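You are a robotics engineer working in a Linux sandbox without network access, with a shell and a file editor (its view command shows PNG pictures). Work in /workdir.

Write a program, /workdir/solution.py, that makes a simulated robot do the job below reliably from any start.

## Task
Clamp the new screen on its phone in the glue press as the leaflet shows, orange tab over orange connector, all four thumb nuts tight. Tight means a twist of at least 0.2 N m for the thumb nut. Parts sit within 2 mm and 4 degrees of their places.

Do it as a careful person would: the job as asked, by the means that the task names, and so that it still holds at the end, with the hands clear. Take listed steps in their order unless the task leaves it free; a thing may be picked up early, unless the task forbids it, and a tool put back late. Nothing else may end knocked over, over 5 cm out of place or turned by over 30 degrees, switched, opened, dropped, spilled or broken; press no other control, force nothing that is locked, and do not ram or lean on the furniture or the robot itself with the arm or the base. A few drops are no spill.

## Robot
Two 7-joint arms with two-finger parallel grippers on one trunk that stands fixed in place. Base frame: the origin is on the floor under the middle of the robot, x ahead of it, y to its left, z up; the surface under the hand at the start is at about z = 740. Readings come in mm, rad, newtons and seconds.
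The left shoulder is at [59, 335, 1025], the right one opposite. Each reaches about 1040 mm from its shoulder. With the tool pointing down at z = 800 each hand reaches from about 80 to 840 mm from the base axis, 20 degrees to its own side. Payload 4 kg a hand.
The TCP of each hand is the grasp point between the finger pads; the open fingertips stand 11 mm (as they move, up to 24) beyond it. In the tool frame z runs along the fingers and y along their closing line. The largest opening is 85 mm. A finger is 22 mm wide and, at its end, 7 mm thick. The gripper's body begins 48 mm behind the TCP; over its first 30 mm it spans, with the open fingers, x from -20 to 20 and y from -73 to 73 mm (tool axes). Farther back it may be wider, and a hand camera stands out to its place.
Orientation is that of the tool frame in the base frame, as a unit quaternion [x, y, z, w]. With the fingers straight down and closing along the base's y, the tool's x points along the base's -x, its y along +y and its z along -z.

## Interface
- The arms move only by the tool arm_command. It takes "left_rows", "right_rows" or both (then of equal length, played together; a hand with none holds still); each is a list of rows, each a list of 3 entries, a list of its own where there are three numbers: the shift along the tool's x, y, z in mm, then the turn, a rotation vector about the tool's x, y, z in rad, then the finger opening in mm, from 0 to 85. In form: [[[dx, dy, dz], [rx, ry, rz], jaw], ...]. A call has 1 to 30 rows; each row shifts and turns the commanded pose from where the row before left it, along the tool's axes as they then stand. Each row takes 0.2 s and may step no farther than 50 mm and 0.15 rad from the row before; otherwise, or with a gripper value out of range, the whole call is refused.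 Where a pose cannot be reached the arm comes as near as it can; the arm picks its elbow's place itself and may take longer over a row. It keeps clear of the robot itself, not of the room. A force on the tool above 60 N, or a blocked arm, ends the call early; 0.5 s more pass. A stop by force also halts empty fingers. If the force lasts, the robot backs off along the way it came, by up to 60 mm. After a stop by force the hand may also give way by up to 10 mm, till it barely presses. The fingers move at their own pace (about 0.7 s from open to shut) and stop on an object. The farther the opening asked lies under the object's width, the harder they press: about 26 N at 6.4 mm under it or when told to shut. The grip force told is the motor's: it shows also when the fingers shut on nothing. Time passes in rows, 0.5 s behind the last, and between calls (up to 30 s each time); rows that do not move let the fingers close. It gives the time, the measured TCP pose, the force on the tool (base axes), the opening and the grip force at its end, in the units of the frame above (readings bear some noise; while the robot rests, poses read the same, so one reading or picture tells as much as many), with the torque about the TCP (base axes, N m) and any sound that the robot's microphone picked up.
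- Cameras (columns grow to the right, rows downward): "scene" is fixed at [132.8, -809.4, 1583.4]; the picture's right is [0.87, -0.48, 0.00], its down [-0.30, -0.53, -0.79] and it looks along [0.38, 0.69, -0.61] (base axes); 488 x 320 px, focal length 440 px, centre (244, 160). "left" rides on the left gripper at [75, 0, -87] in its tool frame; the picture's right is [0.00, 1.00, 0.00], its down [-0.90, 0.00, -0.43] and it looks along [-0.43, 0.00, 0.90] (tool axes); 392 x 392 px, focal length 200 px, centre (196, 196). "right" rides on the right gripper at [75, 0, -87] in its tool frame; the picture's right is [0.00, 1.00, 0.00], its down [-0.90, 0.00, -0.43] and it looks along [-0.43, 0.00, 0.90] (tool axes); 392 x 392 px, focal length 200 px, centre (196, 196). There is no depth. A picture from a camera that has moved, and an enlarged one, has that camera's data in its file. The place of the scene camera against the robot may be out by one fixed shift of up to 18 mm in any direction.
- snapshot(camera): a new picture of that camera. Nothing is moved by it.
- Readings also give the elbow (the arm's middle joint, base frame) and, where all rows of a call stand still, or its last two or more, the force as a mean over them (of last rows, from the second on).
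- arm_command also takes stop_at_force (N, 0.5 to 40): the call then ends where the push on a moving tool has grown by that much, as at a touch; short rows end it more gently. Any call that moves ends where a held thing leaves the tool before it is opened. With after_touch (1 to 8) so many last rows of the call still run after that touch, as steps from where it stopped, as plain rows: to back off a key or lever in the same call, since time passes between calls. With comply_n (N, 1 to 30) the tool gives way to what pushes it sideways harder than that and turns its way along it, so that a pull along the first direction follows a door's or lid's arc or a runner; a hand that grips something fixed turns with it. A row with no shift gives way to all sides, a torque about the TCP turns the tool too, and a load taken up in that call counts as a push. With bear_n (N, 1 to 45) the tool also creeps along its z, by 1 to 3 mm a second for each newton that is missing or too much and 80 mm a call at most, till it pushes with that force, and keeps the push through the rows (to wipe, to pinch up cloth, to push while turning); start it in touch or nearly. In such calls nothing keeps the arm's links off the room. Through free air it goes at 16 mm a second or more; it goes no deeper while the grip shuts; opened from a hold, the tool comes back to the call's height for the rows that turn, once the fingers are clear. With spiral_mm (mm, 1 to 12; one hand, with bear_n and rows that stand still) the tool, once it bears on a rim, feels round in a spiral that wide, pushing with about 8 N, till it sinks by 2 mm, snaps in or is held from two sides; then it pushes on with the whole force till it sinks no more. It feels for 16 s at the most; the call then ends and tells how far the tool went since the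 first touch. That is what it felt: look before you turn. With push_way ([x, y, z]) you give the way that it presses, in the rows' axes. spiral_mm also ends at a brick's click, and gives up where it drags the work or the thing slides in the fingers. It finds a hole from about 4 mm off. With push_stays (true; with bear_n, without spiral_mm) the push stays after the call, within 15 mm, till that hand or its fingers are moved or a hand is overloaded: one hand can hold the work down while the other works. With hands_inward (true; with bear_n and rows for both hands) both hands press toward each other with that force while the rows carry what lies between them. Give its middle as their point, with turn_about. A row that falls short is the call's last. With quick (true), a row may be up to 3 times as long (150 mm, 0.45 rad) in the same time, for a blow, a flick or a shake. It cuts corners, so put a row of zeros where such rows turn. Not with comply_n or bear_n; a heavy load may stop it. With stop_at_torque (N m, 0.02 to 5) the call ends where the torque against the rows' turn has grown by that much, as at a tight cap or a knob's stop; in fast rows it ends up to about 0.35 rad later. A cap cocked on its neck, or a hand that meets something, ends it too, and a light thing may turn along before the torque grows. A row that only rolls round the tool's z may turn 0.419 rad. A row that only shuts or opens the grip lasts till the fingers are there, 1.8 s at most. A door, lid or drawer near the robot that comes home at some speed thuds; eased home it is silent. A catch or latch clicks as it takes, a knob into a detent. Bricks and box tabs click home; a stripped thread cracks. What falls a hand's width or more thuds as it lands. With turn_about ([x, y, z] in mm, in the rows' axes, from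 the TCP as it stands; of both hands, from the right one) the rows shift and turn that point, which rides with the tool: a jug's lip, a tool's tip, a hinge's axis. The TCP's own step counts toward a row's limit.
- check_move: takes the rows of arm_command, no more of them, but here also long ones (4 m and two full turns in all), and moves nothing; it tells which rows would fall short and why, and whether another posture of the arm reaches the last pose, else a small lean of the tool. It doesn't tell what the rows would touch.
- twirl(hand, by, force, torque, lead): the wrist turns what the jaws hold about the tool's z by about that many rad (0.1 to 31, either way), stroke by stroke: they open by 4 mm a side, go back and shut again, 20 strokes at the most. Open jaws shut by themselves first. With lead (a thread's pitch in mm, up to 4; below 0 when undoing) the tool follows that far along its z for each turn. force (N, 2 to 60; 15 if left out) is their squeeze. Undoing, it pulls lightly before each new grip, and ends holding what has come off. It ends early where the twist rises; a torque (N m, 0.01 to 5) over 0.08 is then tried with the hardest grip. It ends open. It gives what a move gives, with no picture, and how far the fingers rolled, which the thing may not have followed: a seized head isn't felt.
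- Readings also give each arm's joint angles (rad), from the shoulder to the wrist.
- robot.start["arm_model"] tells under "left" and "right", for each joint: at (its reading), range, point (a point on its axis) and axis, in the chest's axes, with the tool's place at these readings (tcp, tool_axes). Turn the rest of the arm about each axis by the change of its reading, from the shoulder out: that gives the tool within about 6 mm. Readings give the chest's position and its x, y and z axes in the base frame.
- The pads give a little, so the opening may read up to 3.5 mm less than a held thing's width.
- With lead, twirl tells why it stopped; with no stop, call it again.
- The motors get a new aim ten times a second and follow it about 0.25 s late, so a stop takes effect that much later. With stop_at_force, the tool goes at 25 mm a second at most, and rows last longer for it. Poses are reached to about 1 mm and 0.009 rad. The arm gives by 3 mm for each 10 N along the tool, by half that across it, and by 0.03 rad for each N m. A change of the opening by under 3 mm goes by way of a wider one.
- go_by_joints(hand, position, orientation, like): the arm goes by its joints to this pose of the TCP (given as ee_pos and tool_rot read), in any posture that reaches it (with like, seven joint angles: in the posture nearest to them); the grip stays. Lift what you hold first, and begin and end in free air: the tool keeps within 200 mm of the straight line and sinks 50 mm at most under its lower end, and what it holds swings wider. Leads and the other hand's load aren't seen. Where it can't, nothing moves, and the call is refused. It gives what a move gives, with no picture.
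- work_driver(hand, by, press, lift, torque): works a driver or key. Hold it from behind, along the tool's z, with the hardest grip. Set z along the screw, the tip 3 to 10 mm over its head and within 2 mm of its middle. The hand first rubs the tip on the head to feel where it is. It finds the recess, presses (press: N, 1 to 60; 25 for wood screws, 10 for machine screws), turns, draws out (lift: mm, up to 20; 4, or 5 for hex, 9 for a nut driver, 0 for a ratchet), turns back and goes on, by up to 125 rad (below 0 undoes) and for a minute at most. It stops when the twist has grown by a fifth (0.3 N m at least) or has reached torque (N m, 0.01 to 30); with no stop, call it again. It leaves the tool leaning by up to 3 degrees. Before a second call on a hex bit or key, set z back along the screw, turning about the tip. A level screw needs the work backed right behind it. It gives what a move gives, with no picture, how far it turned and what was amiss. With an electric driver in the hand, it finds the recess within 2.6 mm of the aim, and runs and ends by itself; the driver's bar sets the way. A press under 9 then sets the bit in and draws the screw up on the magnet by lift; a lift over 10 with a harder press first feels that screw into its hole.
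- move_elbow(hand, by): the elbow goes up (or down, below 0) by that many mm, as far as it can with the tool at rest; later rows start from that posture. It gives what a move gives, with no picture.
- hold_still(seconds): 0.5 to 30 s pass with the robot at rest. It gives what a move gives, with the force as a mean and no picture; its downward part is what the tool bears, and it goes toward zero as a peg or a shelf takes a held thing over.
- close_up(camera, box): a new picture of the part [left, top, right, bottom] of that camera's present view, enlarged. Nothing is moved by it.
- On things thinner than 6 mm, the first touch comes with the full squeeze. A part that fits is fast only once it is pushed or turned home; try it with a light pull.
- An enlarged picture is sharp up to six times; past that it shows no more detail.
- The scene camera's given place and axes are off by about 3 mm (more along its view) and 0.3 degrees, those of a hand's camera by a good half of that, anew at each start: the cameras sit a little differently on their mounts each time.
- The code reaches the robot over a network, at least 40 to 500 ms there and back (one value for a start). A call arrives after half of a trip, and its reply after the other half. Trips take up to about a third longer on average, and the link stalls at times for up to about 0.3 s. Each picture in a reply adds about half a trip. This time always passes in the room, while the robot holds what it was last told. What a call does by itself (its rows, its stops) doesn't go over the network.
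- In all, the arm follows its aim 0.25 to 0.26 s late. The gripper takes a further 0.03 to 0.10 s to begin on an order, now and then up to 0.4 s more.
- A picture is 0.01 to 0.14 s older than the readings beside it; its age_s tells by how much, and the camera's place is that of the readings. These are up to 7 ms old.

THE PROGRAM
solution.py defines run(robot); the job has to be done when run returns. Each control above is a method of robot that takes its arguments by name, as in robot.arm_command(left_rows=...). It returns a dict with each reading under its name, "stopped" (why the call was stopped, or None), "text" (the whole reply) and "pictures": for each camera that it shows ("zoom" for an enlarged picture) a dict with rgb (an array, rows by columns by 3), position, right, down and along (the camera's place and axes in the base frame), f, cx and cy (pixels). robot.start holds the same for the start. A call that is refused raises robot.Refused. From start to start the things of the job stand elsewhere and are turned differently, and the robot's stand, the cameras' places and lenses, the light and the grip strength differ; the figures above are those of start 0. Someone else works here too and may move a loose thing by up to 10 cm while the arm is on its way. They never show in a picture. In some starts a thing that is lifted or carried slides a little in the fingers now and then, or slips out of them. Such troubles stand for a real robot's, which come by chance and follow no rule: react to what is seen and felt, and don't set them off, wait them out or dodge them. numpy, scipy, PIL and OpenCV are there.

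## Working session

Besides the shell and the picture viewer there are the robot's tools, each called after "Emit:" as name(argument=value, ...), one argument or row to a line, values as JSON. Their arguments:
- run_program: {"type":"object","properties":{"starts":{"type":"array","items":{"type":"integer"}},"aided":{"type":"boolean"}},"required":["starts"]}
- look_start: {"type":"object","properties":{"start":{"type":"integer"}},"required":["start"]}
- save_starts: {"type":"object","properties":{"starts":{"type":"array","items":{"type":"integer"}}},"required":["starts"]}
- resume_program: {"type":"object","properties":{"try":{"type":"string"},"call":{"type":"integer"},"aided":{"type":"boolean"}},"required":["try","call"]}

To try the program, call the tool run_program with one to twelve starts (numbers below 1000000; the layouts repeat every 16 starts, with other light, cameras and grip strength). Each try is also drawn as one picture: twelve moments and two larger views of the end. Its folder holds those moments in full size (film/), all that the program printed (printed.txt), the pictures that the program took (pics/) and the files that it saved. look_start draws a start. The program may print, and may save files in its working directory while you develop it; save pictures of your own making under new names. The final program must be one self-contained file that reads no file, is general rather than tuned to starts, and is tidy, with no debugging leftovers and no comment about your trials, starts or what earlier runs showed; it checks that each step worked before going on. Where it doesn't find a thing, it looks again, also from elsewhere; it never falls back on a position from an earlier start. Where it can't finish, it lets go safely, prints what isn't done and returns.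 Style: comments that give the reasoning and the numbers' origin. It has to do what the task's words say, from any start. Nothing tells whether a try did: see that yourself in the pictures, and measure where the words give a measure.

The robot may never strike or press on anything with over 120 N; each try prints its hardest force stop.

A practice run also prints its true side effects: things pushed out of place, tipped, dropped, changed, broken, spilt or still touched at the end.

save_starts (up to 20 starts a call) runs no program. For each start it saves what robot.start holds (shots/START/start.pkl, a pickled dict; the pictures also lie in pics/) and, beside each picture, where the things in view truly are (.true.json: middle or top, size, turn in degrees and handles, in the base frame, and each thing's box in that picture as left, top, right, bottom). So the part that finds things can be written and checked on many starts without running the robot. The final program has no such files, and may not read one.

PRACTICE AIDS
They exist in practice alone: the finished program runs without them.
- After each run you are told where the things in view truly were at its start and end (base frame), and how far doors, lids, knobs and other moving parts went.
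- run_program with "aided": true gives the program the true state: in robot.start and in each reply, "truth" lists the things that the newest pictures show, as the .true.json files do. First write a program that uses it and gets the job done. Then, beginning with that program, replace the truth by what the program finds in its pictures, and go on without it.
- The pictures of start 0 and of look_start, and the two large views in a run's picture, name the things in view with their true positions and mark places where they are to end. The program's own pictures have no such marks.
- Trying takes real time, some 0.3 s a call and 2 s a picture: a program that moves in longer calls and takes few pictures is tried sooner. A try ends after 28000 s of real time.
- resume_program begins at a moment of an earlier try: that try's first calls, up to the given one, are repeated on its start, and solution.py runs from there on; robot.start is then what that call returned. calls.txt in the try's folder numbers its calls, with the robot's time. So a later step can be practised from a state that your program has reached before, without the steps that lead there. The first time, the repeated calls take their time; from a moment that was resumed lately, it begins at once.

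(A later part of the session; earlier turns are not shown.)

View /workdir/pics/m1.png

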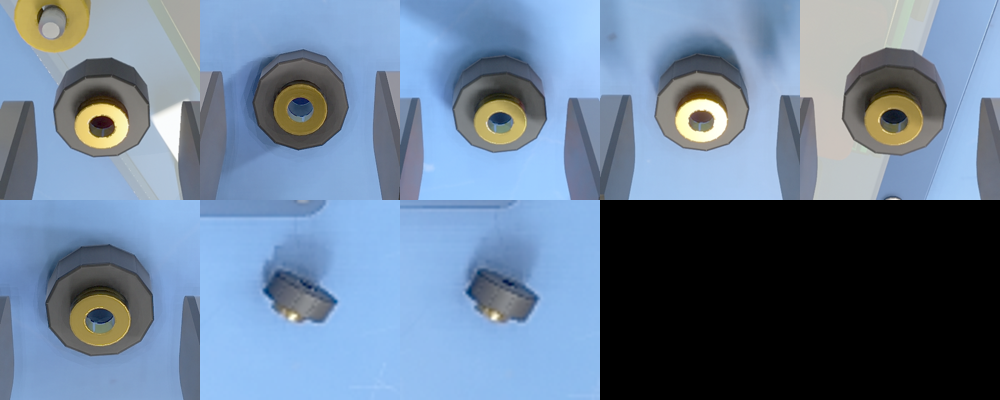

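```bash
cd /workdir; ls; ls dev; wc -l dev/p*.py solution.py; cat dev/p1_model.py
```

```text
dev
dev_bak1
dev_bak2
dev_bak3
dev_bak4
dev_bak5
dev_bak6
dev_bak7
dev_bak8
dev_bak9
mont.py
pics
runs
shots
solution.py
start0
an1.py
an2.py
an3.py
an4.py
an5.py
an6.py
an7.py
base0.py
build.py
ed.py
final_030.py
hooks.py
layouts.py
lg.py
off.py
p1_model.py
p2_vision.py
p3_arm.py
p4_plan.py
p5_job.py
pr.sh
rp.py
t1.py
t10.py
t11.py
t12.py
t13.py
t14.py
t15.py
t16.py
t17.py
t18.py
t19.py
t2.py
t20.py
t21.py
t22.py
t23.py
t24.py
t25.py
t26.py
t27.py
t28.py
t29.py
t3.py
t4.py
t5.py
t6.py
t7.py
t8.py
t9.py
x1.py
x10.py
x2.py
x3.py
x4.py
x5.py
x6.py
x7.py
x8.py
x9.py
   346 dev/p1_model.py
   316 dev/p2_vision.py
   277 dev/p3_arm.py
   431 dev/p4_plan.py
   723 dev/p5_job.py
  2093 solution.py
  4186 total
"""Clamp a new screen on its phone in the glue press.

The leaflet's order is: mould, phone, screen, pressure pad, press plate, four rubber buffers,
four thumb nuts. The hand cameras first survey the bench and are calibrated on the press. Each
part is then looked at closely, gripped, measured in the fingers, lowered by feel and looked at
again in its place. Last, the nuts are tightened crosswise against the wrist's torque reading.

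Lengths are in mm, angles in rad, forces in N. A pose is a 4 x 4 matrix in the base frame.
"""
from contextlib import suppress
from dataclasses import dataclass
from functools import lru_cache
from itertools import product

import cv2
import numpy as np
from scipy.ndimage import gaussian_filter1d, map_coordinates
from scipy.optimize import linprog
from scipy.spatial.transform import Rotation


class Trouble(Exception):
    """A step has gone wrong; the bench has to be looked over before it is tried again."""


# ------------------------------------------------------------------------------------------------
# Poses
# ------------------------------------------------------------------------------------------------

UP = np.array([0.0, 0.0, 1.0])


def rotation(vector):
    return cv2.Rodrigues(np.array(vector, float))[0]


def pose_of(position=(0, 0, 0), axes=np.eye(3)):
    pose = np.eye(4)
    pose[:3, :3], pose[:3, 3] = axes, position
    return pose


def level_pose(x=0.0, y=0.0, z=0.0, yaw=0.0):
    return pose_of((x, y, z), rotation(yaw * UP))


def shifted(pose, shift):
    """The pose moved along the base axes."""
    return pose_of(pose[:3, 3] + shift, pose[:3, :3])


def nudged(pose, change):
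    """The pose after a shift and a turn (six numbers) along its own axes."""
    return pose @ pose_of(change[:3], rotation(change[3:]))


def raised(pose, height):
    return shifted(pose, height * UP)


def change_between(pose, other):
    """The shift and turn that nudge the one pose into the other."""
    step = inverse(pose) @ other
    return np.r_[step[:3, 3], Rotation.from_matrix(step[:3, :3]).as_rotvec()]


def inverse(pose):
    return np.linalg.inv(pose)


def carry(pose, points):
    """Points given in the pose's own frame, in the frame that the pose is given in."""
    return np.asarray(points, float) @ pose[:3, :3].T + pose[:3, 3]


def yaw_of(pose):
    return np.arctan2(pose[1, 0], pose[0, 0])


def tilt_of(pose):
    return np.arccos(np.clip(pose[2, 2], -1, 1))


def wrapped(angle, period=2 * np.pi):
    return (angle + period / 2) % period - period / 2


def apart(pose, other):
    """Distance as seen from above."""
    return np.linalg.norm(pose[:2, 3] - other[:2, 3])


def ramp(value, low, high):
    return np.clip((value - low) / (high - low), 0, 1)


# ------------------------------------------------------------------------------------------------
# The parts. Outlines were measured in calibrated close-ups, heights by touch. A part's frame has
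# its origin in the middle of its underside, x along its length (towards the orange end) and z up.
# ------------------------------------------------------------------------------------------------

@dataclass
class Edges:
    """Points on edges that have one colour on their inner side."""
    colour: str
    points: np.ndarray   # x, y
    normals: np.ndarray  # pointing outward
    section: list        # corners of the wall under these points: (mm outward, z)


def side(colour, start, end, section, pitch=5.0):
    """A straight edge; the inside lies to the left on the way from start to end."""
    start, end = np.array(start, float), np.array(end, float)
    length = np.linalg.norm(end - start)
    points = np.linspace(start, end, max(3, int(length / pitch) + 1))
    dx, dy = (end - start) / length
    return Edges(colour, points, np.tile([dy, -dx], (len(points), 1)), section)


def joined(pieces):
    return Edges(pieces[0].colour, np.vstack([p.points for p in pieces]),
                 np.vstack([p.normals for p in pieces]), pieces[0].section)


def rectangle(colour, x0, x1, y, section, corner=2.0, pitch=5.0):
    return joined([side(colour, (x0 + corner, -y), (x1 - corner, -y), section, pitch),
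                   side(colour, (x1, corner - y), (x1, y - corner), section, pitch),
                   side(colour, (x1 - corner, y), (x0 + corner, y), section, pitch),
                   side(colour, (x0, y - corner), (x0, corner - y), section, pitch)])


def circle(colour, radius, section, count=48, middle=(0, 0)):
    angles = np.arange(count) * 2 * np.pi / count
    normals = np.stack([np.cos(angles), np.sin(angles)], 1)
    return Edges(colour, np.add(middle, radius * normals), normals, section)


def mirrored(edges):
    """The edges and their mirror images in the other three quadrants."""
    return joined([Edges(edges.colour, edges.points * sign, edges.normals * sign, edges.section)
                   for sign in ((1, 1), (-1, 1), (1, -1), (-1, -1))])


def wall(height):
    return [(0, 0), (0, height)]


def rounded(height, radius, foot=0.0):
    """A wall whose upper edge is rounded."""
    arc = np.linspace(0, np.pi / 2, 5)
    return [(0, foot), *zip(radius * (np.cos(arc) - 1), height + radius * (np.sin(arc) - 1))]


def printed(z):
    return [(0, z)]


@dataclass(eq=False)
class Kind:
    """What is known beforehand about one sort of part."""
    name: str
    size: tuple            # length, width, height
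    edges: list
    spot: tuple            # colour and x, y of a patch from which the search for it starts
    period: float = np.pi  # it is the same after this turn; 0 for a round part
    grip: float = 0.0      # width between the fingers
    tips: float = 0.0      # height of the fingertips over its underside when it is gripped
    posts: tuple = ()      # x, y, radius and top of round things that stand on it

    @property
    def round(self):
        return self.period == 0


QUADRANTS = [(1, 1), (-1, -1), (1, -1), (-1, 1)]  # crosswise, the order for tightening

# The press's frame lies in the top of its base, with x along the phone.
BASE_HEIGHT = 12.0
STUDS = [(44.0 * a, 46.5 * b) for a, b in QUADRANTS]
RIVETS = [(77.0 * a, 55.0 * b) for a, b in QUADRANTS]
STUD_HEIGHT, SHOULDER_HEIGHT, GUIDE_HEIGHT = 49.1, 22.0, 4.0
BOARD_HEIGHT, PEDESTAL_HEIGHT = 5.7, 12.7  # the parts board, and its rests for phone and screen
MOULD_FLOOR, PHONE_FLOOR = 5.5, 7.3
KNOB_TOP = 32.0
PITCH = 1.0  # M6 thread

RIVET_EDGES = joined([circle('metal', 3.9, printed(0.4), 16, rivet) for rivet in RIVETS])
PRESS = Kind('press', (174, 130, 0), spot=('metal', RIVETS[0]),
             edges=[RIVET_EDGES, rectangle('shaded', -87, 87, 65, printed(0), 8, 12)],
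             posts=tuple((*stud, *post) for stud in STUDS
                         for post in ((3, STUD_HEIGHT), (6, SHOULDER_HEIGHT))))
BOARD = Kind('parts board', (160, 270, BOARD_HEIGHT), spot=('metal', (65, 120)),
             edges=[rectangle('metal', -80, 80, 135, wall(BOARD_HEIGHT), 8, 12)])
MOULD = Kind('mould', (126, 60, 9.5), spot=('green', (0, 0)), grip=60, tips=1.5, edges=[
    mirrored(side('green', (38, 29.9), (2, 29.9), wall(5))),
    mirrored(side('green', (57, 29.9), (45, 29.9), wall(8.5), 4)),
    mirrored(side('green', (62.9, 1), (62.9, 5), wall(5))),
    mirrored(side('green', (62.9, 13), (62.9, 25), wall(5) + [(-1.2, 8.5)], 4))])
PHONE = Kind('phone', (116, 52, 8.6), spot=('yellow', (47, 0)), period=2 * np.pi, grip=52, tips=1.8,
             edges=[rectangle('yellow', 39.65, 53.8, 9.0, printed(PHONE_FLOOR), pitch=2.5),
                    rectangle('shaded', -19.85, 33.9, 20.0, printed(PHONE_FLOOR)),
                    rectangle('green', -49.75, -24.0, 20.0, printed(PHONE_FLOOR), pitch=4)])
TAB_EDGES = rectangle('yellow', 43.7, 56.1, 9.05, printed(2.7), pitch=2)
SCREEN = Kind('screen', (112.6, 48.6, 2.6), spot=('yellow', (50, 0)), period=2 * np.pi, grip=48.6,
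              tips=-0.4, edges=[
                  TAB_EDGES,
                  mirrored(side('shaded', (51, 24.3), (2, 24.3), printed(2.6))),
                  mirrored(side('shaded', (56.1, 12), (56.1, 20), printed(2.6), 2.5)),
                  side('shaded', (-56.1, 9), (-56.1, -9), printed(2.6), 3)])
# In the phone, the gap round the screen is as dark as its glass; only the tab shows its place.
TAB = Kind('tab', SCREEN.size, [TAB_EDGES], SCREEN.spot, SCREEN.period)
PAD = Kind('pressure pad', (112, 48, 9), spot=('red', (0, 0)), grip=48, tips=2.0,
           edges=[rectangle('red', -56, 56, 24, rounded(9, 2), 5, 4)])
# The plate is gripped by its knob, whose head is 26 mm wide and stands 16 to 32 mm high.
PLATE = Kind('press plate', (132, 120, 8), spot=('dark', (0, 0)), grip=26, tips=12.0,
             posts=((0, 0, 13, KNOB_TOP),),
             edges=[rectangle('pale', -66, 66, 60, rounded(8, 1.6), 4),
                    circle('dark', 12.7, [(0, 16), (0, 30.2)], 24)])
BUFFER = Kind('rubber buffer', (18, 18, 10), spot=('yellow', (0, 0)), period=0, grip=18, tips=1.8,
              edges=[circle('yellow', 8.95, wall(9.8))])
# A buffer that has fallen may stay on its side, like a wheel; x is then along its axis.
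ON_ITS_SIDE = Kind('buffer on its side', (10, 18, 18), spot=BUFFER.spot, edges=[
    mirrored(side('yellow', (5, 0.5), (5, 3), [(0, 0.3), (0, 17.3)], 1)),
    mirrored(side('yellow', (5, 5), (5, 6), [(0, 1.8), (0, 15.8)], 1)),
    mirrored(side('yellow', (4, 9), (0.5, 9), [
        (9 * np.cos(a) - 9, 8.8 + 9 * np.sin(a)) for a in np.linspace(-0.8, 0.8, 9)], 1))])
# The nut's head has twelve sides, 26 mm across the corners, and stands on a neck 4 mm high.
NUT = Kind('thumb nut', (26, 26, 14), spot=('dark', (0, 0)), period=0, grip=26, tips=2.5,
           edges=[circle('glossy', 12.65, [(0, 4.2), (0, 13.7)])])

NEEDED = {MOULD: 1, PHONE: 1, SCREEN: 1, PAD: 1, PLATE: 1, BUFFER: 4, NUT: 4}  # in leaflet order
# The heights of their undersides over the press's base.
PHONE_LEVEL, SCREEN_LEVEL, PAD_LEVEL, PLATE_LEVEL, BUFFER_LEVEL, NUT_LEVEL = np.cumsum(
    [MOULD_FLOOR, PHONE_FLOOR] + [kind.size[2] for kind in (SCREEN, PAD, PLATE, BUFFER)])


@dataclass(eq=False)
class Part:
    kind: Kind
    pose: np.ndarray

    @property
    def true_kind(self):
        return BUFFER if self.kind is ON_ITS_SIDE else self.kind

    @property
    def top(self):
        posts = [self.pose[2, 3] + top for *_, top in self.kind.posts]
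        return max([*self.corners()[:, 2], *posts])

    def corners(self, margin=0.0):
        """The corners of a box round the part."""
        length, width, height = self.kind.size
        return carry(self.pose, [(a * (length / 2 + margin), b * (width / 2 + margin), z)
                                 for a, b in QUADRANTS for z in (0, height)])

    def astray(self, pose):
        """How far, at most, a corner lies from where this pose has it, as seen from above."""
        offsets = self.corners() - Part(self.kind, pose).corners()
        return np.hypot(offsets[:, 0], offsets[:, 1]).max()

    def beside(self, points):
        """How far points lie outside the part's outline (below 0: inside), and how far over it."""
        local = carry(inverse(self.pose), points)
        length, width, height = self.kind.size
        if self.kind.round:
            return np.hypot(local[..., 0], local[..., 1]) - length / 2, local[..., 2] - height
        out = abs(local[..., :2]) - (length / 2, width / 2)
        return (np.linalg.norm(np.maximum(out, 0), axis=-1) + np.minimum(out.max(-1), 0),
                local[..., 2] - height)

    def clearance(self, points):
        """How near the points come to the part, if within 8 mm. Heights count fourfold, being
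        known that much better than places."""
        points = points[points[:, 2] < self.top + 2]
        if len(points) == 0:
            return 8.0
        aside, over = self.beside(points)
        gaps = [np.maximum(aside, 4 * over).min()]
        local = carry(inverse(self.pose), points)
        for x, y, radius, top in self.kind.posts:
            aside = np.hypot(local[:, 0] - x, local[:, 1] - y) - radius
            gaps.append(np.maximum(aside, 4 * (local[:, 2] - top)).min())
        return min(gaps)


# ------------------------------------------------------------------------------------------------
# The hand, in the tool's frame
# ------------------------------------------------------------------------------------------------

TOOL_DOWN = np.diag([-1.0, 1.0, -1.0])
CAMERA_PITCH = np.arctan2(0.43, 0.9028)
NOMINAL_MOUNT = pose_of((75, 0, -87.5), np.array([
    [0, 1, 0], [-np.cos(CAMERA_PITCH), 0, -np.sin(CAMERA_PITCH)],
    [-np.sin(CAMERA_PITCH), 0, np.cos(CAMERA_PITCH)]]).T)
FINGER_HALF_WIDTH, FINGER_THICKNESS = 11.0, 7.3


def tip_reach(opening):
    """How far the fingertips stand beyond the TCP. They swing on a link 57.5 mm long, whose end
    stands 37 mm out when they are open: 10.8 mm then, 23.9 mm when they are shut."""
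    return 10.8 + np.sqrt(57.5 ** 2 - (37 - (85 - opening) / 2) ** 2) - 44.0


def prism(x_range, outline):
    """The 2 x 2 x 2 corners of a body with a four-sided outline in y and z."""
    return np.array([[(x, y, z) for y, z in outline] for x in x_range], float).reshape(2, 2, 2, 3)


def block(x_range, y_range, z_range):
    return prism(x_range, list(product(y_range, z_range)))


def finger_bodies(opening):
    """The pad, its carrier and the links of both fingers."""
    tip, face = tip_reach(opening), opening / 2
    one = [block((-FINGER_HALF_WIDTH, FINGER_HALF_WIDTH), (face, face + FINGER_THICKNESS),
                 (tip - 38, tip)),
           prism((-13.5, 13.5), [(face + 3, tip - 48), (face + 6, tip - 19),
                                 (face + 28, tip - 48), (face + 12, tip - 19)]),
           prism((-20, 20), [(7, -78), (face + 2, tip - 39), (70, -78), (face + 31, tip - 46)])]
    return one + [body * (1, -1, 1) for body in one]


PALM = block((-20, 20), (-45, 45), (-78, -48))
HOUSING = block((-40, 40), (-45, 45), (-140, -78))
CAMERA_BODY = block((50, 105), (-25, 25), (-118, -78))
HAND_CORNERS = np.reshape(finger_bodies(85) + [HOUSING, CAMERA_BODY], (-1, 3))


def filled(body, pitch):
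    """Points all through a body, no farther apart than the pitch."""
    for axis in range(3):
        first, last = np.moveaxis(body, axis, 0)
        count = int(np.ceil(np.linalg.norm(last - first, axis=-1).max() / pitch)) + 1
        body = np.linspace(first, last, count, axis=axis)
    return body.reshape(-1, 3)


@lru_cache(maxsize=None)
def hand_points(opening, shut):
    """Points of the hand as it shuts from one opening to another."""
    fingers = [filled(body, 6) for width in (opening, shut) for body in finger_bodies(width)]
    return np.vstack(fingers + [filled(body, 20) for body in (PALM, HOUSING, CAMERA_BODY)])
```

```bash
cd /workdir; cat dev/p2_vision.py
```

```text
# ------------------------------------------------------------------------------------------------
# Pictures
# ------------------------------------------------------------------------------------------------

def likeness(colour, rgb):
    """How much pixels look like a colour, about 0 to 1. The pixels are scaled so that the bench's
    blue channel is 1. Shares of the channel sum are used, as they hardly depend on the light:
    blue less red is about 0.33 on the bench and the press, 0.2 on the clear plate and 0 on grey."""
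    red, green, blue = np.moveaxis(rgb / (rgb.sum(-1, keepdims=True) + 0.05), -1, 0)
    if colour == 'green':
        return ramp(green - np.maximum(red, blue), 0.04, 0.14)
    if colour == 'red':
        return ramp(red - np.maximum(green, blue), 0.18, 0.30)
    if colour == 'yellow':
        return ramp(np.minimum(red, green) - blue, 0.08, 0.20)
    if colour == 'pale':  # only the step from one side of an edge to the other has a meaning
        return (0.4 - (blue - red)) / 0.08
    if colour == 'shaded':  # likewise
        return -np.log(rgb.max(-1) + 0.02) / 0.3
    # A glossy black wall mirrors the bench, to about 0.25; shadows on the bench have over 0.4.
    bluish = ramp(blue - red, *((0.20, 0.38) if colour == 'glossy' else (0.10, 0.24)))
    if colour == 'blue':
        return bluish
    if colour == 'metal':
        return (1 - bluish) * ramp(rgb.min(-1), 0.15, 0.3)
    grey = (1 - 0.9 * bluish) * ramp(np.ptp(rgb, axis=-1), 0.3, 0.15)
    return grey * ramp(rgb.max(-1), 0.7, 0.35)


def stated_tool(picture):
    """The tool's pose as a picture's data give it; its axes are finer than the readings'."""
    axes = np.stack([picture['right'], picture['down'], picture['along']], 1)
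    stated = pose_of(picture['position'], Rotation.from_matrix(axes).as_matrix())
    return stated @ inverse(NOMINAL_MOUNT)


class Camera:
    """A hand camera's calibration."""

    def __init__(self, picture, tool):
        self.mount = NOMINAL_MOUNT
        self.shifts = []
        self.note(picture, tool)
        rgb = picture['rgb'].astype(float)
        bench = rgb[(rgb[..., 2] > 1.6 * rgb[..., 0]) & (rgb[..., 2] > 60)]
        self.level = np.median(bench[:, 2]) if len(bench) else 200.0

    def note(self, picture, tool):
        """The place that a picture states and the TCP's reading differ by a fixed shift of about
        1 mm. Its median over all pictures so far is taken as the bias."""
        self.shifts.append(stated_tool(picture)[:3, 3] - tool[:3, 3])
        self.bias = np.median(self.shifts, axis=0)


class View:
    """A picture of a hand camera, with what is needed to measure in it."""

    def __init__(self, picture, camera, opening):
        self.camera, self.opening = camera, opening
        self.rgb = picture['rgb'].astype(np.float32) / np.float32(camera.level)
        self.focus = picture['f']
        self.centre = np.array([picture['cx'], picture['cy']]) - 0.5  # pixel middles are at +0.5
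        self.stated_tool = stated_tool(picture)
        self.hidden = np.zeros(self.rgb.shape[:2], np.uint8)
        for body in finger_bodies(opening) + [PALM]:
            self.hide(carry(self.tool, body.reshape(-1, 3)))

    @property
    def tool(self):
        return shifted(self.stated_tool, -self.camera.bias)

    @property
    def pose(self):
        return self.tool @ self.camera.mount

    def project(self, points):
        local = carry(inverse(self.pose), points)
        return local[..., :2] / np.maximum(local[..., 2:], 1) * self.focus + self.centre

    def hide(self, points):
        """Leaves out what lies behind the convex body with these corners."""
        hull = cv2.convexHull(np.clip(self.project(points), -2e4, 2e4).round().astype(np.int32))
        cv2.fillConvexPoly(self.hidden, hull, 1)
        cv2.polylines(self.hidden, [hull], True, 1, 1 + int(self.focus / 150))

    def shows(self, pixels):
        at = [pixels[..., 1], pixels[..., 0]]
        return map_coordinates(self.hidden, at, order=0, mode='constant', cval=1) == 0

    def colours(self, pixels):
        at = [pixels[..., 1], pixels[..., 0]]
        return np.stack([map_coordinates(self.rgb[..., c], at, order=1, mode='nearest')
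                         for c in range(3)], -1)


# ------------------------------------------------------------------------------------------------
# Coarse search: the bench as seen from straight above
# ------------------------------------------------------------------------------------------------

MAP_CORNER = np.array([230.0, -480.0])  # with MAP_SIZE: all that the hands reach on the bench
MAP_SIZE = (760, 1120)                  # one cell a millimetre


def look_up(grid, points):
    """The values of a map at base-frame points."""
    rows = np.clip(points[..., 0] - MAP_CORNER[0] + 0.5, 0, MAP_SIZE[0] - 1).astype(np.int32)
    columns = np.clip(points[..., 1] - MAP_CORNER[1] + 0.5, 0, MAP_SIZE[1] - 1).astype(np.int32)
    return grid[rows, columns]


def map_points(z):
    """The base-frame point of each map cell, on the plane at height z."""
    return np.dstack([np.moveaxis(np.indices(MAP_SIZE), 0, -1) + MAP_CORNER, np.full(MAP_SIZE, z)])


def top_view(views, z):
    """The views laid on the plane at height z; each cell comes from the view most straight over
    it. Cells that no view shows are black, like the floor."""
    rgb = np.zeros(MAP_SIZE + (3,), np.float32)
    best = np.full(MAP_SIZE, np.inf, np.float32)
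    rows, columns = np.indices(MAP_SIZE, np.float32, sparse=True)
    on_plane = np.array([[0, 1, MAP_CORNER[0]], [1, 0, MAP_CORNER[1]], [0, 0, z], [0, 0, 1]])
    for view in views:
        lens = np.diag([view.focus, view.focus, 1.0])
        lens[:2, 2] = view.centre
        warp = (lens @ inverse(view.pose)[:3] @ on_plane, MAP_SIZE[::-1])
        hidden = cv2.warpPerspective(view.hidden, *warp, borderValue=1,
                                     flags=cv2.WARP_INVERSE_MAP | cv2.INTER_NEAREST)
        colours = cv2.warpPerspective(view.rgb, *warp, borderMode=cv2.BORDER_REPLICATE,
                                      flags=cv2.WARP_INVERSE_MAP | cv2.INTER_LINEAR)
        x, y = view.pose[:2, 3] - MAP_CORNER
        offset = np.hypot(rows - x, columns - y)
        better = (hidden == 0) & (offset < best)
        rgb[better], best[better] = colours[better], offset[better]
    return cv2.GaussianBlur(rgb, (0, 0), 0.8)


def wall_in(views, z):
    """The y of the wall on the left: where the blue bench ends. Where the views end sooner, so does
    the answer, which errs on the safe side."""
    blue = likeness('blue', top_view(views, z)) > 0.5
    ends = [row.nonzero()[0].max() for row in blue if row.sum() > 100]
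    return MAP_CORNER[1] + np.percentile(ends, 70) if ends else -np.inf


def small_patches(patches, largest):
    """Drops the patches of more than so many square millimetres."""
    _, labels, stats, _ = cv2.connectedComponentsWithStats((patches > 0.4).astype(np.uint8))
    return patches * (stats[labels, cv2.CC_STAT_AREA] < largest)


def search(kind, views, z):
    """Places where a part of this kind may lie on a surface at height z, as (score, pose), the
    best first. The score is the share of its edges that show the right change of colour."""
    rgb = top_view(views, z + kind.size[2] * 0.6)
    colour, spot = kind.spot
    maps = {c: likeness(c, rgb) for c in {colour} | {edges.colour for edges in kind.edges}}
    patches = maps[colour]
    if kind is PRESS:  # a rivet has 50 square mm; the board and the leaflet are grey too
        patches = small_patches(patches, 200)
    elif colour == 'dark':  # the screen has 5500; the floor is dark too
        patches = small_patches(patches, 9000)
    if kind.round:  # a ring's middle is its hole
        patches = cv2.blur(patches, (11, 11))
    step = 2 if kind.round or kind is PRESS else 5 if kind is BOARD else 3
    starts = np.argwhere(patches[::step, ::step] > 0.4) * step + MAP_CORNER
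    if len(starts) == 0:
        return []
    span = 3.0 if kind in (PRESS, PHONE, SCREEN) else 4.5  # from an edge to the pixels compared
    least = 0.45 if kind.round else 0.3  # a glare may wash out half of a large part's edges
    found = []
    for yaw in np.arange(0, kind.period or 1e-3, np.radians(2 if kind is PRESS else 3)):
        turn = rotation(yaw * UP)[:2, :2]
        middles = (starts - turn @ spot).astype(np.float32)
        steps = []
        for edges in kind.edges:
            thin = slice(None, None, 1 + len(edges.points) // 50)
            points, normals = edges.points[thin] @ turn.T, edges.normals[thin] @ turn.T
            inner, outer = [look_up(maps[edges.colour], middles[:, None] + (points + d * normals))
                            for d in (-span, span)]
            steps.append(np.clip(inner - outer, 0, 1))
        scores = np.hstack(steps).mean(1)
        found += [(scores[i], *middles[i], yaw) for i in np.flatnonzero(scores > least)]
    found = np.array(sorted(found, reverse=True)).reshape(-1, 4)
    places = []
    while len(found) and len(places) < 16:
        score, x, y, yaw = found[0]
        near = np.linalg.norm(found[:, 1:3] - (x, y), axis=1) < 0.8 * kind.size[1]
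        # The score has a flat top, so its middle is a better guess than its highest point.
        turns = wrapped(found[:, 3] - yaw, kind.period or 1)
        top = near & (found[:, 0] > score - 0.04) & (abs(turns) < 0.2)
        places.append((score, level_pose(*found[top, 1:3].mean(0), z, yaw + turns[top].mean())))
        found = found[~near]
    return places


def search_aslant(kind, views, guess):
    """The pose of a part that lies near the guess at any slant. Poses drawn at random are scored
    as in search, and then drawn anew round the best of them, ever more closely."""
    maps = [(view, edges, likeness(edges.colour, cv2.GaussianBlur(view.rgb, (0, 0), 2)))
            for view in views for edges in kind.edges]
    random = np.random.default_rng(0)
    middle, spread = np.zeros(6), np.array([12, 12, 15, 0.35, 0.35, 0.15])
    for _ in range(10):
        changes = random.normal(middle, spread, (500, 6))
        axes = guess[:3, :3] @ Rotation.from_rotvec(changes[:, 3:]).as_matrix()
        scores = 0
        for view, edges, like in maps:
            sides = np.array([edges.points + d * edges.normals for d in (-3, 3)])[:, ::2]
            points = np.insert(sides, 2, np.mean(edges.section, 0)[1], -1)[:, None]
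            pixels = view.project(points @ axes.swapaxes(1, 2) + carry(guess, changes[:, None, :3]))
            inner, outer = map_coordinates(like, [pixels[..., 1], pixels[..., 0]], order=0)
            scores += (np.clip(inner - outer, 0, 1) * view.shows(pixels).all(0)).sum(1)
        best = changes[np.argsort(scores)[-20:]]
        middle, spread = best.mean(0), (spread + 2 * best.std(0)) / 3
    return nudged(guess, middle)


# ------------------------------------------------------------------------------------------------
# Fine measurement: fitting a part's edges to close-ups
# ------------------------------------------------------------------------------------------------

@dataclass
class Sighting:
    """Edge points of a part and the pixels at which one view shows them."""
    view: View
    points: np.ndarray   # in the part's frame
    pixels: np.ndarray
    normals: np.ndarray  # across the edge, in the picture
    scale: np.ndarray    # mm a pixel
    expected: int        # how many points ought to show

    def misses(self, pose):
        """How far, in mm, the edges of a part at this pose lie from those seen."""
        offsets = self.view.project(carry(pose, self.points)) - self.pixels
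        return (offsets * self.normals).sum(1) * self.scale


def sight(edges, view, pose, reach):
    """Looks for the edges within reach (mm) of where a part at this pose would have them."""
    eye = carry(inverse(pose), view.pose[:3, 3])
    # Of a wall's corners, the one that the camera sees farthest out makes the outline.
    out, height = np.array(edges.section, float).T
    eye_out = ((eye[:2] - edges.points) * edges.normals).sum(1)
    corner = np.argmax((out - eye_out[:, None]) / (eye[2] - height), axis=1)
    points = np.c_[edges.points + out[corner, None] * edges.normals, height[corner]]
    outward = np.c_[edges.normals, np.zeros(len(points))]
    pixels = view.project(carry(pose, points))
    along = view.project(carry(pose, points + 0.1 * np.cross(UP, outward))) - pixels
    along /= np.linalg.norm(along, axis=1, keepdims=True) + 1e-9
    across = np.stack([along[:, 1], -along[:, 0]], 1)
    away = view.project(carry(pose, points + 0.1 * outward)) - pixels
    across *= np.sign((away * across).sum(1))[:, None]
    scale = np.linalg.norm(points - eye, axis=1) / view.focus

    # Colour profiles across the edge in half pixels, each the mean of five lines.
    span = max(reach / np.median(scale), 2.0)
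    steps = np.arange(-int(2 * span) - 6, int(2 * span) + 7) / 2
    lines = pixels[:, None] + steps[:, None] * across[:, None]
    profile = np.mean([view.colours(lines + d * along[:, None]) for d in (-2, -1, 0, 1, 2)], axis=0)
    clear = view.shows(lines)
    slope = np.linalg.norm(gaussian_filter1d(profile, 1.6, axis=1, order=1), axis=2)
    like = likeness(edges.colour, profile)
    drop = np.clip(np.roll(like, 5, 1) - np.roll(like, -5, 1), 0, 1)
    before, after = np.roll(slope, 1, 1), np.roll(slope, -1, 1)
    usable = ((slope >= before) & (slope > after) & (drop > 0.2) & (slope > 0.006)
              & (abs(steps) <= span) & np.roll(clear, 5, 1) & np.roll(clear, -5, 1))
    merit = usable * np.sqrt(slope) * drop * np.exp(-0.5 * (steps / span) ** 2)
    best = (np.arange(len(points)), merit.argmax(1))
    seen = merit[best] > 0
    bend = np.maximum(2 * slope[best] - before[best] - after[best], 1e-9)
    peak = steps[best[1]] + 0.25 * (after[best] - before[best]) / bend  # top of the parabola
    due = clear[:, len(steps) // 2 - 5] & clear[:, len(steps) // 2 + 5]
    return Sighting(view, points[seen], (pixels + peak[:, None] * across)[seen], across[seen],
                    scale[seen], int((seen | due).sum()))


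def robust_solve(misses, spread, tolerance, start):
    """The small changes that make misses(changes) least. spread is how large each is expected to
    be; misses well over the tolerance hardly count. Neighbouring edge points share their errors,
    so each counts as if it were good to twice the tolerance."""
    x, unit = start / spread, np.eye(len(spread))
    for widen in (4, 2, 1, 1, 1):  # Gauss-Newton steps, with ever less patience for outliers
        now = misses(x * spread)
        slopes = np.stack([(misses((x + 1e-3 * step) * spread) - now) / 1e-3 for step in unit])
        weighted = slopes / (1 + (now / (widen * tolerance)) ** 2) / (2 * tolerance) ** 2
        x = x - np.linalg.solve(weighted @ slopes.T + unit, weighted @ now + x)
    return x * spread


def fit(kind, views, guess, spread, reach=7.0):
    """Refines a part's pose; spread is the guess's doubt along and about the part's own axes.
    Returns the pose and the share of the visible edges that lie within 0.5 mm or a pixel of it."""
    pose, share = guess, 0.0
    spread = np.array(spread, float)
    if kind.round:
        spread[5] = 1e-6
    for reach in (reach, 0.6 * reach, min(reach, 2.5), 1.2, 0.9):
        sightings = [sight(edges, view, pose, reach) for view in views for edges in kind.edges]
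        if sum(len(s.points) for s in sightings) < 12:
            return guess, 0.0

        def misses(change):
            return np.concatenate([s.misses(nudged(guess, change)) for s in sightings])

        change = robust_solve(misses, spread, max(0.12, reach / 8), change_between(guess, pose))
        pose = nudged(guess, change)
        close = abs(misses(change)) < np.concatenate([np.maximum(s.scale, 0.5) for s in sightings])
        share = close.sum() / sum(s.expected for s in sightings)
    return pose, share


def best_of(fits):
    return max(fits, key=lambda result: result[1])
```

```bash
cd /workdir; cat dev/p3_arm.py; cat dev/x10.py; cat dev/build.py
```

```text
# ------------------------------------------------------------------------------------------------
# The arms
# ------------------------------------------------------------------------------------------------

# From the arm model: the links from shoulder to elbow, to wrist and to TCP.
UPPER_ARM, FOREARM, WRIST = 420.8, 314.4, 309.5
REACH = UPPER_ARM + FOREARM - 4  # the elbow is never quite straight
# How far to stay from the wall. The links reach about 60 mm beyond the elbow, 50 beyond the wrist.
ELBOW_ROOM, WRIST_ROOM, HAND_ROOM = 85.0, 62.0, 12.0
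# The roll is the tool's heading as seen from its shoulder: at pi the camera is on the far side.
# The last joint ends just short of 0 and 2 pi, and near its ends the elbow swings out.
LEAST_ROLL, MOST_ROLL = 0.55, 5.75
GIVE = 0.3  # mm a newton, along the tool
ROW_SHIFT, ROW_TURN, ROW_ROLL, CALL_ROWS = 45.0, 0.145, 0.41, 30  # inside the interface's limits


def tool_pose(position, heading, lean=(0, 0, 0)):
    """The tool pointing down, turned to a heading and then tipped by the rotation vector lean."""
    return pose_of(position, rotation(lean) @ rotation(heading * UP) @ TOOL_DOWN)


def lean_of(tool):
    axis = np.cross(-UP, tool[:3, 2])
    sine = np.linalg.norm(axis)
    return axis * np.arctan2(sine, -tool[2, 2]) / max(sine, 1e-9)


def heading_of(tool):
    return yaw_of(rotation(-lean_of(tool)) @ tool[:3, :3] @ TOOL_DOWN)


def wrist_of(tool):
    return tool[:3, 3] - WRIST * tool[:3, 2]


class Arm:
    def __init__(self, robot, name):
        self.robot, self.name = robot, name
        self.side = 1 if name == 'left' else -1
        self.shoulder = np.array([60.0, 330.0 * self.side, 1025.0])
        self.read(robot.start)
        self.aim = self.pose
        self.jaw = min(self.width, 85.0)  # the opening asked for
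        self.lens = robot.start['pictures'][name]
        self.camera = Camera(self.lens, self.pose)
        self.wall = np.inf  # its y

    def read(self, reply):
        def reading(key):
            return np.array(reply[f'{self.name}_{key}'], float)

        self.pose = pose_of(reading('ee_pos'), Rotation.from_quat(reading('tool_rot')).as_matrix())
        self.width = float(reading('grip_width'))
        self.force, self.torque = reading('contact_force'), reading('wrist_torque')
        self.elbow, self.joints = reading('elbow'), reading('joint angles')
        # The last joint tells the roll roughly, but without doubt about whole turns.
        rough = np.pi - self.side * self.usual_joints()[6]
        self.roll = rough + wrapped(self.roll_at(self.pose) - rough)

    def bearing(self, position):
        return np.arctan2(position[1] - self.shoulder[1], position[0] - self.shoulder[0])

    def roll_at(self, tool):
        return (heading_of(tool) - self.bearing(tool[:3, 3])) % (2 * np.pi)

    def stretch(self, tool):
        """The distance from shoulder to wrist."""
        return np.linalg.norm(wrist_of(tool) - self.shoulder)

    def within_reach(self, tool):
        """The pose, tipped about the TCP towards the shoulder as far as the arm's length asks."""
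        if self.stretch(tool) <= REACH:
            return tool
        home, back = self.shoulder - tool[:3, 3], -tool[:3, 2]
        distance = np.linalg.norm(home)
        allowed = (distance ** 2 + WRIST ** 2 - REACH ** 2) / (2 * distance * WRIST)
        excess = np.arccos(back @ home / distance) - np.arccos(min(allowed, 1))
        axis = np.cross(back, home)
        return pose_of(tool[:3, 3], rotation(axis / np.linalg.norm(axis) * excess) @ tool[:3, :3])

    def past_bounds(self, tool):
        """By how much hand or wrist would be too near the wall."""
        return max(carry(tool, HAND_CORNERS)[:, 1].max() + HAND_ROOM,
                   wrist_of(tool)[1] + WRIST_ROOM) - self.wall

    def allowed(self, tool):
        """The nearest pose that is within reach and keeps off the wall."""
        tool = self.within_reach(tool)
        return shifted(tool, (0, -max(self.past_bounds(tool), 0), 0))

    def elbow_circle(self, tool):
        """The circle on which the elbow can swing: its middle, and its spokes up and left."""
        line = wrist_of(tool) - self.shoulder
        length = np.linalg.norm(line)
        along = (UPPER_ARM ** 2 - FOREARM ** 2 + length ** 2) / (2 * length)
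        left = np.cross(UP, line)
        left *= np.sqrt(max(UPPER_ARM ** 2 - along ** 2, 1)) / np.linalg.norm(left)
        return self.shoulder + along * line / length, np.cross(line / length, left), left

    def swivel(self):
        """The angle by which the elbow has swung to the left from the top of its circle."""
        middle, up, left = self.elbow_circle(self.pose)
        return np.arctan2((self.elbow - middle) @ left, (self.elbow - middle) @ up)

    def raise_elbow(self):
        sag = (1 - np.cos(self.swivel())) * self.elbow_circle(self.pose)[1][2]
        self.read(self.robot.move_elbow(hand=self.name, by=float(sag + 15)))

    def usual_joints(self):
        """Turned half round and bent backwards, a shoulder or a wrist holds the tool just the
        same, but soon meets a joint's limit. These are the angles with that undone."""
        joints = self.joints.copy()
        for three in (joints[:3], joints[4:]):
            if abs(three[0]) > 2:
                three[:] = wrapped(three * (1, -1, 1) + (np.pi, 0, np.pi))
        return joints

    def unmirror(self):
        """Goes into the usual posture, high over the bench and with the elbow off the wall."""
        if np.array_equal(self.usual_joints(), self.joints):
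            return
        self.play(self.way_to(raised(self.aim, max(1050 - self.aim[2, 3], 1)), ROW_SHIFT))
        self.raise_elbow()
        with suppress(self.robot.Refused):  # it is tried again before the next way
            self.read(self.robot.go_by_joints(
                hand=self.name, position=self.pose[:3, 3].tolist(),
                orientation=Rotation.from_matrix(self.pose[:3, :3]).as_quat().tolist(),
                like=self.usual_joints().tolist()))
            self.aim = self.pose

    def rows_clear_of_wall(self, changes):
        """How many of the rows may run before the elbow could get too near the wall. A clockwise
        roll of the tool swings it left by a quarter of that angle, by half in fast rows."""
        tool, swivel = self.aim, self.swivel()
        limit = max(self.wall - ELBOW_ROOM, self.elbow[1] + 5)
        for count, change in enumerate(changes):
            tool = nudged(tool, change)
            swivel += max(change[5], 0) * (0.5 if change[5] > ROW_TURN else 0.27)
            middle, up, left = self.elbow_circle(tool)
            elbow = middle + np.cos(swivel) * up + np.sin(min(swivel, np.pi / 2)) * left
            if elbow[1] > limit:
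                return count
        return len(changes)

    def play(self, changes, **options):
        """Runs rows of six numbers each. Returns why they were stopped, or None."""
        while len(changes):
            if self.rows_clear_of_wall(changes[:3]) < len(changes[:3]) and self.swivel() > 0.1:
                self.raise_elbow()
            count = max(self.rows_clear_of_wall(changes[:CALL_ROWS]), 1)
            part, changes = changes[:count], changes[count:]
            rows = [[change[:3].tolist(), change[3:].tolist(), self.jaw] for change in part]
            reply = self.robot.arm_command(**{f'{self.name}_rows': rows}, **options)
            self.read(reply)
            self.follow_aim(part, reply['stopped'])
            if 'bear_n' in options:  # the commanded pose has crept along
                self.aim = raised(self.aim, self.pose[2, 3] - self.aim[2, 3] - self.force[2] * GIVE)
            if reply['stopped']:
                return reply['stopped']
        return None

    def follow_aim(self, changes, stopped):
        """Rows move the commanded pose, which no reading tells. The tool comes to rest about
        0.4 mm from it, anew after each move, so a running mean of that error estimates it."""
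        def distance(aim):
            return np.linalg.norm(change_between(aim, self.pose) * (1, 1, 1, 100, 100, 100))

        way = []
        for change in changes:
            way += [nudged(self.aim, share * change) for share in np.linspace(0, 1, 21)]
            self.aim = way[-1]
        if stopped:  # it then lies on the rows' line, as far along as the tool got
            self.aim = min(way, key=distance)
        if distance(self.aim) > 4:
            self.aim = self.pose
        elif np.any(changes) and not stopped and np.linalg.norm(self.force) < 3:
            self.aim = nudged(self.aim, change_between(self.aim, self.pose) / 4)

    def way_to(self, goal, step):
        """Rows along the straight line to a pose, rolling the way that the last joint allows."""
        start, end = self.aim[:3, 3], goal[:3, 3]
        roll = self.roll + wrapped(self.roll_at(self.aim) - self.roll)
        headings = self.bearing(start) + roll, self.bearing(end) + self.roll_at(goal)
        count = int(np.linalg.norm(end - start) / step) + 1
        while True:
            stages = zip(*[np.linspace(a, b, count + 1)[1:] for a, b in (
                (start, end), headings, (lean_of(self.aim), lean_of(goal)))])
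            poses = [self.aim] + [self.allowed(tool_pose(*stage)) for stage in stages]
            changes = np.array([change_between(a, b) for a, b in zip(poses, poses[1:])])
            turn = max(np.linalg.norm(changes[:, 3:], axis=1).max(), np.ptp(headings) / count)
            if turn <= ROW_TURN and np.linalg.norm(changes[:, :3], axis=1).max() <= ROW_SHIFT:
                return changes
            count = max(count + 1, int(count * turn / ROW_TURN))

    def move(self, goal):
        """Goes through free air."""
        stopped = self.play(self.way_to(goal, ROW_SHIFT))
        if stopped:
            raise Trouble(f'the {self.name} arm was {stopped}')
        if np.linalg.norm(self.pose[:3, 3] - self.allowed(goal)[:3, 3]) > 12:
            raise Trouble(f'the {self.name} arm has fallen short')

    def feel(self, goal, step=5.0, force=6.0):
        """Goes until it touches something, and tells whether it did. A stop comes 0.25 s late and
        the arm gives by 1 mm for 3 N, so each mm of the step adds some 4 N to the touch."""
        return self.play(self.way_to(goal, step), stop_at_force=force) is not None

    def rise(self, height):
        self.move(raised(self.aim, height))

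    def touch_down(self, depth, force=3.0):
        """Sinks slowly by so much at most, and tells whether it touched something."""
        return self.feel(raised(self.aim, -depth), step=1, force=force)

    def bear_down(self, changes, **options):
        """Runs rows while the tool presses straight down with 4 N."""
        self.play(changes, bear_n=4, push_way=list(-self.pose[2, :3]), **options)

    def lowest(self):
        """The height of the fingertips."""
        return carry(self.pose, np.reshape(finger_bodies(self.width), (-1, 3)))[:, 2].min()

    def settle(self, goal, points, tolerance):
        """Goes to the goal again and again, until it comes to rest with the points (in the tool's
        frame) within the tolerance of where the goal has them; heights count less. The joints
        stop in steps, so each time the tool leans a hair differently, which brings other steps."""
        for attempt in range(24):
            off = (carry(self.pose, points) - carry(goal, points)) * (1, 1, 0.4)
            if np.linalg.norm(off, axis=1).max() < tolerance * (1 + attempt / 24):
                return
            lean = 0.003 * np.array([np.cos(2.4 * attempt), np.sin(2.4 * attempt), 0])
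            self.feel(nudged(goal, (0, 0, 0, *lean)), force=3)

    def turning(self, axis, angle, step):
        """Rows that turn the tool clockwise, as seen from above, about a pose's vertical."""
        upright = np.linalg.norm(lean_of(self.pose)) < 0.02
        count = int(abs(angle) / min(step, ROW_ROLL if upright else ROW_TURN)) + 1
        if upright and apart(self.pose, axis) < 1:  # a pure roll may be faster than other rows
            return [np.array([0, 0, 0, 0, 0, angle / count])] * count
        count = max(count, int(abs(angle) / ROW_TURN) + 1)
        pivot = pose_of(axis[:3, 3])
        turned = pivot @ level_pose(yaw=-angle / count) @ inverse(pivot) @ self.aim
        return [change_between(self.aim, turned)] * count

    def free_turn(self, axis):
        """How far the tool can turn clockwise about a pose's vertical."""
        pivot = pose_of(axis[:3, 3])
        for angle in np.arange(0, self.roll - LEAST_ROLL, 0.05):
            if self.stretch(pivot @ level_pose(yaw=-angle) @ inverse(pivot) @ self.pose) > REACH:
                return angle
        return self.roll - LEAST_ROLL

    def set_jaw(self, opening):
        self.jaw = float(np.clip(opening, 0, 85))
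        self.play([np.zeros(6)])

    def grips(self, kind):
        """The pads give, so the opening may read up to 3.5 mm less than the part's width."""
        return -4 < self.width - kind.grip < 2

    def look(self, points):
        """A close-up that takes in these points."""
        local = carry(inverse(self.pose @ self.camera.mount), points)
        pixels = local[:, :2] / np.maximum(local[:, 2:], 1) * self.lens['f']
        pixels += self.lens['cx'], self.lens['cy']
        whole = len(self.lens['rgb'])
        size = np.clip(np.ptp(pixels, axis=0).max(), whole / 6, whole)  # sharp up to six times
        corner = np.clip((pixels.min(0) + pixels.max(0) - size) / 2, 0, whole - size)
        return self.close_up([*corner, *(corner + size)])

    def close_up(self, box):
        reply = self.robot.close_up(camera=self.name, box=[float(v) for v in box])
        picture = reply['pictures']['zoom']
        self.camera.note(picture, self.pose)
        return View(picture, self.camera, self.width)



# ---- experiment: parts are let fall in motion, anywhere on their way, to exercise the recovery
XP = {'mould': 0.5, 'phone': 0.5, 'screen': 0.6, 'pressure pad': 0.5, 'press plate': 0.5, 'rubber buffer': 0.25, 'thumb nut': 0.5}
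X = dict(rng=None, seen=set(), left=None)
_take = Job.take
def take(self, kind, goal):
    X['left'] = None
    plan = _take(self, kind, goal)
    if X['rng'] is None: X['rng'] = np.random.default_rng(int(abs(self.bench.press.pose[0, 3]) * 1000))
    if DEV['step'] not in X['seen'] and X['rng'].random() < XP.get(kind.name, 0):
        X['left'] = X['rng'].uniform(30, 70 + apart(plan.part.pose, goal))
    X['seen'].add(DEV['step'])
    return plan
Job.take = take
_move = Arm.move
def move(self, goal):
    job = DEV['job']
    if X['left'] is None or not job.carrying: return _move(self, goal)
    rows = self.way_to(goal, ROW_SHIFT)
    if self.rows_clear_of_wall(rows) < len(rows): return _move(self, goal)
    way = np.cumsum(np.linalg.norm(rows[:, :3], axis=1))
    if way[-1] < X['left']:
        X['left'] -= way[-1]; return _move(self, goal)
    kind = job.carrying.part.kind
    k = int(np.searchsorted(way, X['left'])); X['left'] = None
    self.play(rows[:max(k - 8, 0)]); part = rows[max(k - 8, 0):k + 3]; k -= max(k - 8, 0)
    rep = self.robot.arm_command(**{self.name + '_rows': [[c[:3].tolist(), c[3:].tolist(), self.jaw if i < k else kind.grip + 6] for i, c in enumerate(part)]})
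    self.read(rep); self.aim = self.pose; self.jaw = kind.grip + 6
    job.carrying = None
    raise Trouble(f'DROP {(self.pose[:2, 3]-job.bench.press.pose[:2,3]).round().astype(int)}')
Arm.move = move
_push = Job.push
def push(self, part, stroke):
    print(f'  push {part.kind.name[:6]} {(part.pose[:3,3]-self.bench.press.pose[:3,3]).round()} {stroke and stroke[2][:2].round()}')
    return _push(self, part, stroke)
Job.push = push
_attempt = Job.attempt
def attempt(self, name, step):
    n = [0]
    def counted():
        n[0] += 1
        if n[0] > 5: raise KeyError('given up')
        return step()
    return _attempt(self, name.split()[2], counted)
Job.attempt = attempt
"""build.py final | dev [v=1] [until=N] [resume=runs/xxx:step] [extra=file]"""
import sys,pickle,base64,zlib,glob
o=dict(a.split('=') for a in sys.argv[2:])
src=''.join(open(f'/workdir/dev/{p}.py').read() for p in('p1_model','p2_vision','p3_arm','p4_plan','p5_job'))
if sys.argv[1]=='dev':
    src+=f"\nVERBOSE={o.get('v',0)}\nUNTIL={o.get('until',999)}\nRESUME=None\n"
    if 'resume' in o:
        run,step=o['resume'].split(':'); run=glob.glob(f'/workdir/runs/{run}*')[0]
        st=pickle.load(open(run+'/log.pkl','rb'))['states'][int(step)]
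        src+=f"import pickle,base64,zlib\nRESUME=({step},pickle.loads(zlib.decompress(base64.b64decode({base64.b64encode(zlib.compress(pickle.dumps(st)))!r}))))\n"
        print('resume',run,'call',st['calls'])
    if 'extra' in o: src+=open(o['extra']).read()
    src+=open('/workdir/dev/hooks.py').read()
open('/workdir/solution.py','w').write(src)
compile(src,'solution.py','exec')
print(len(src.splitlines()),'lines')
```

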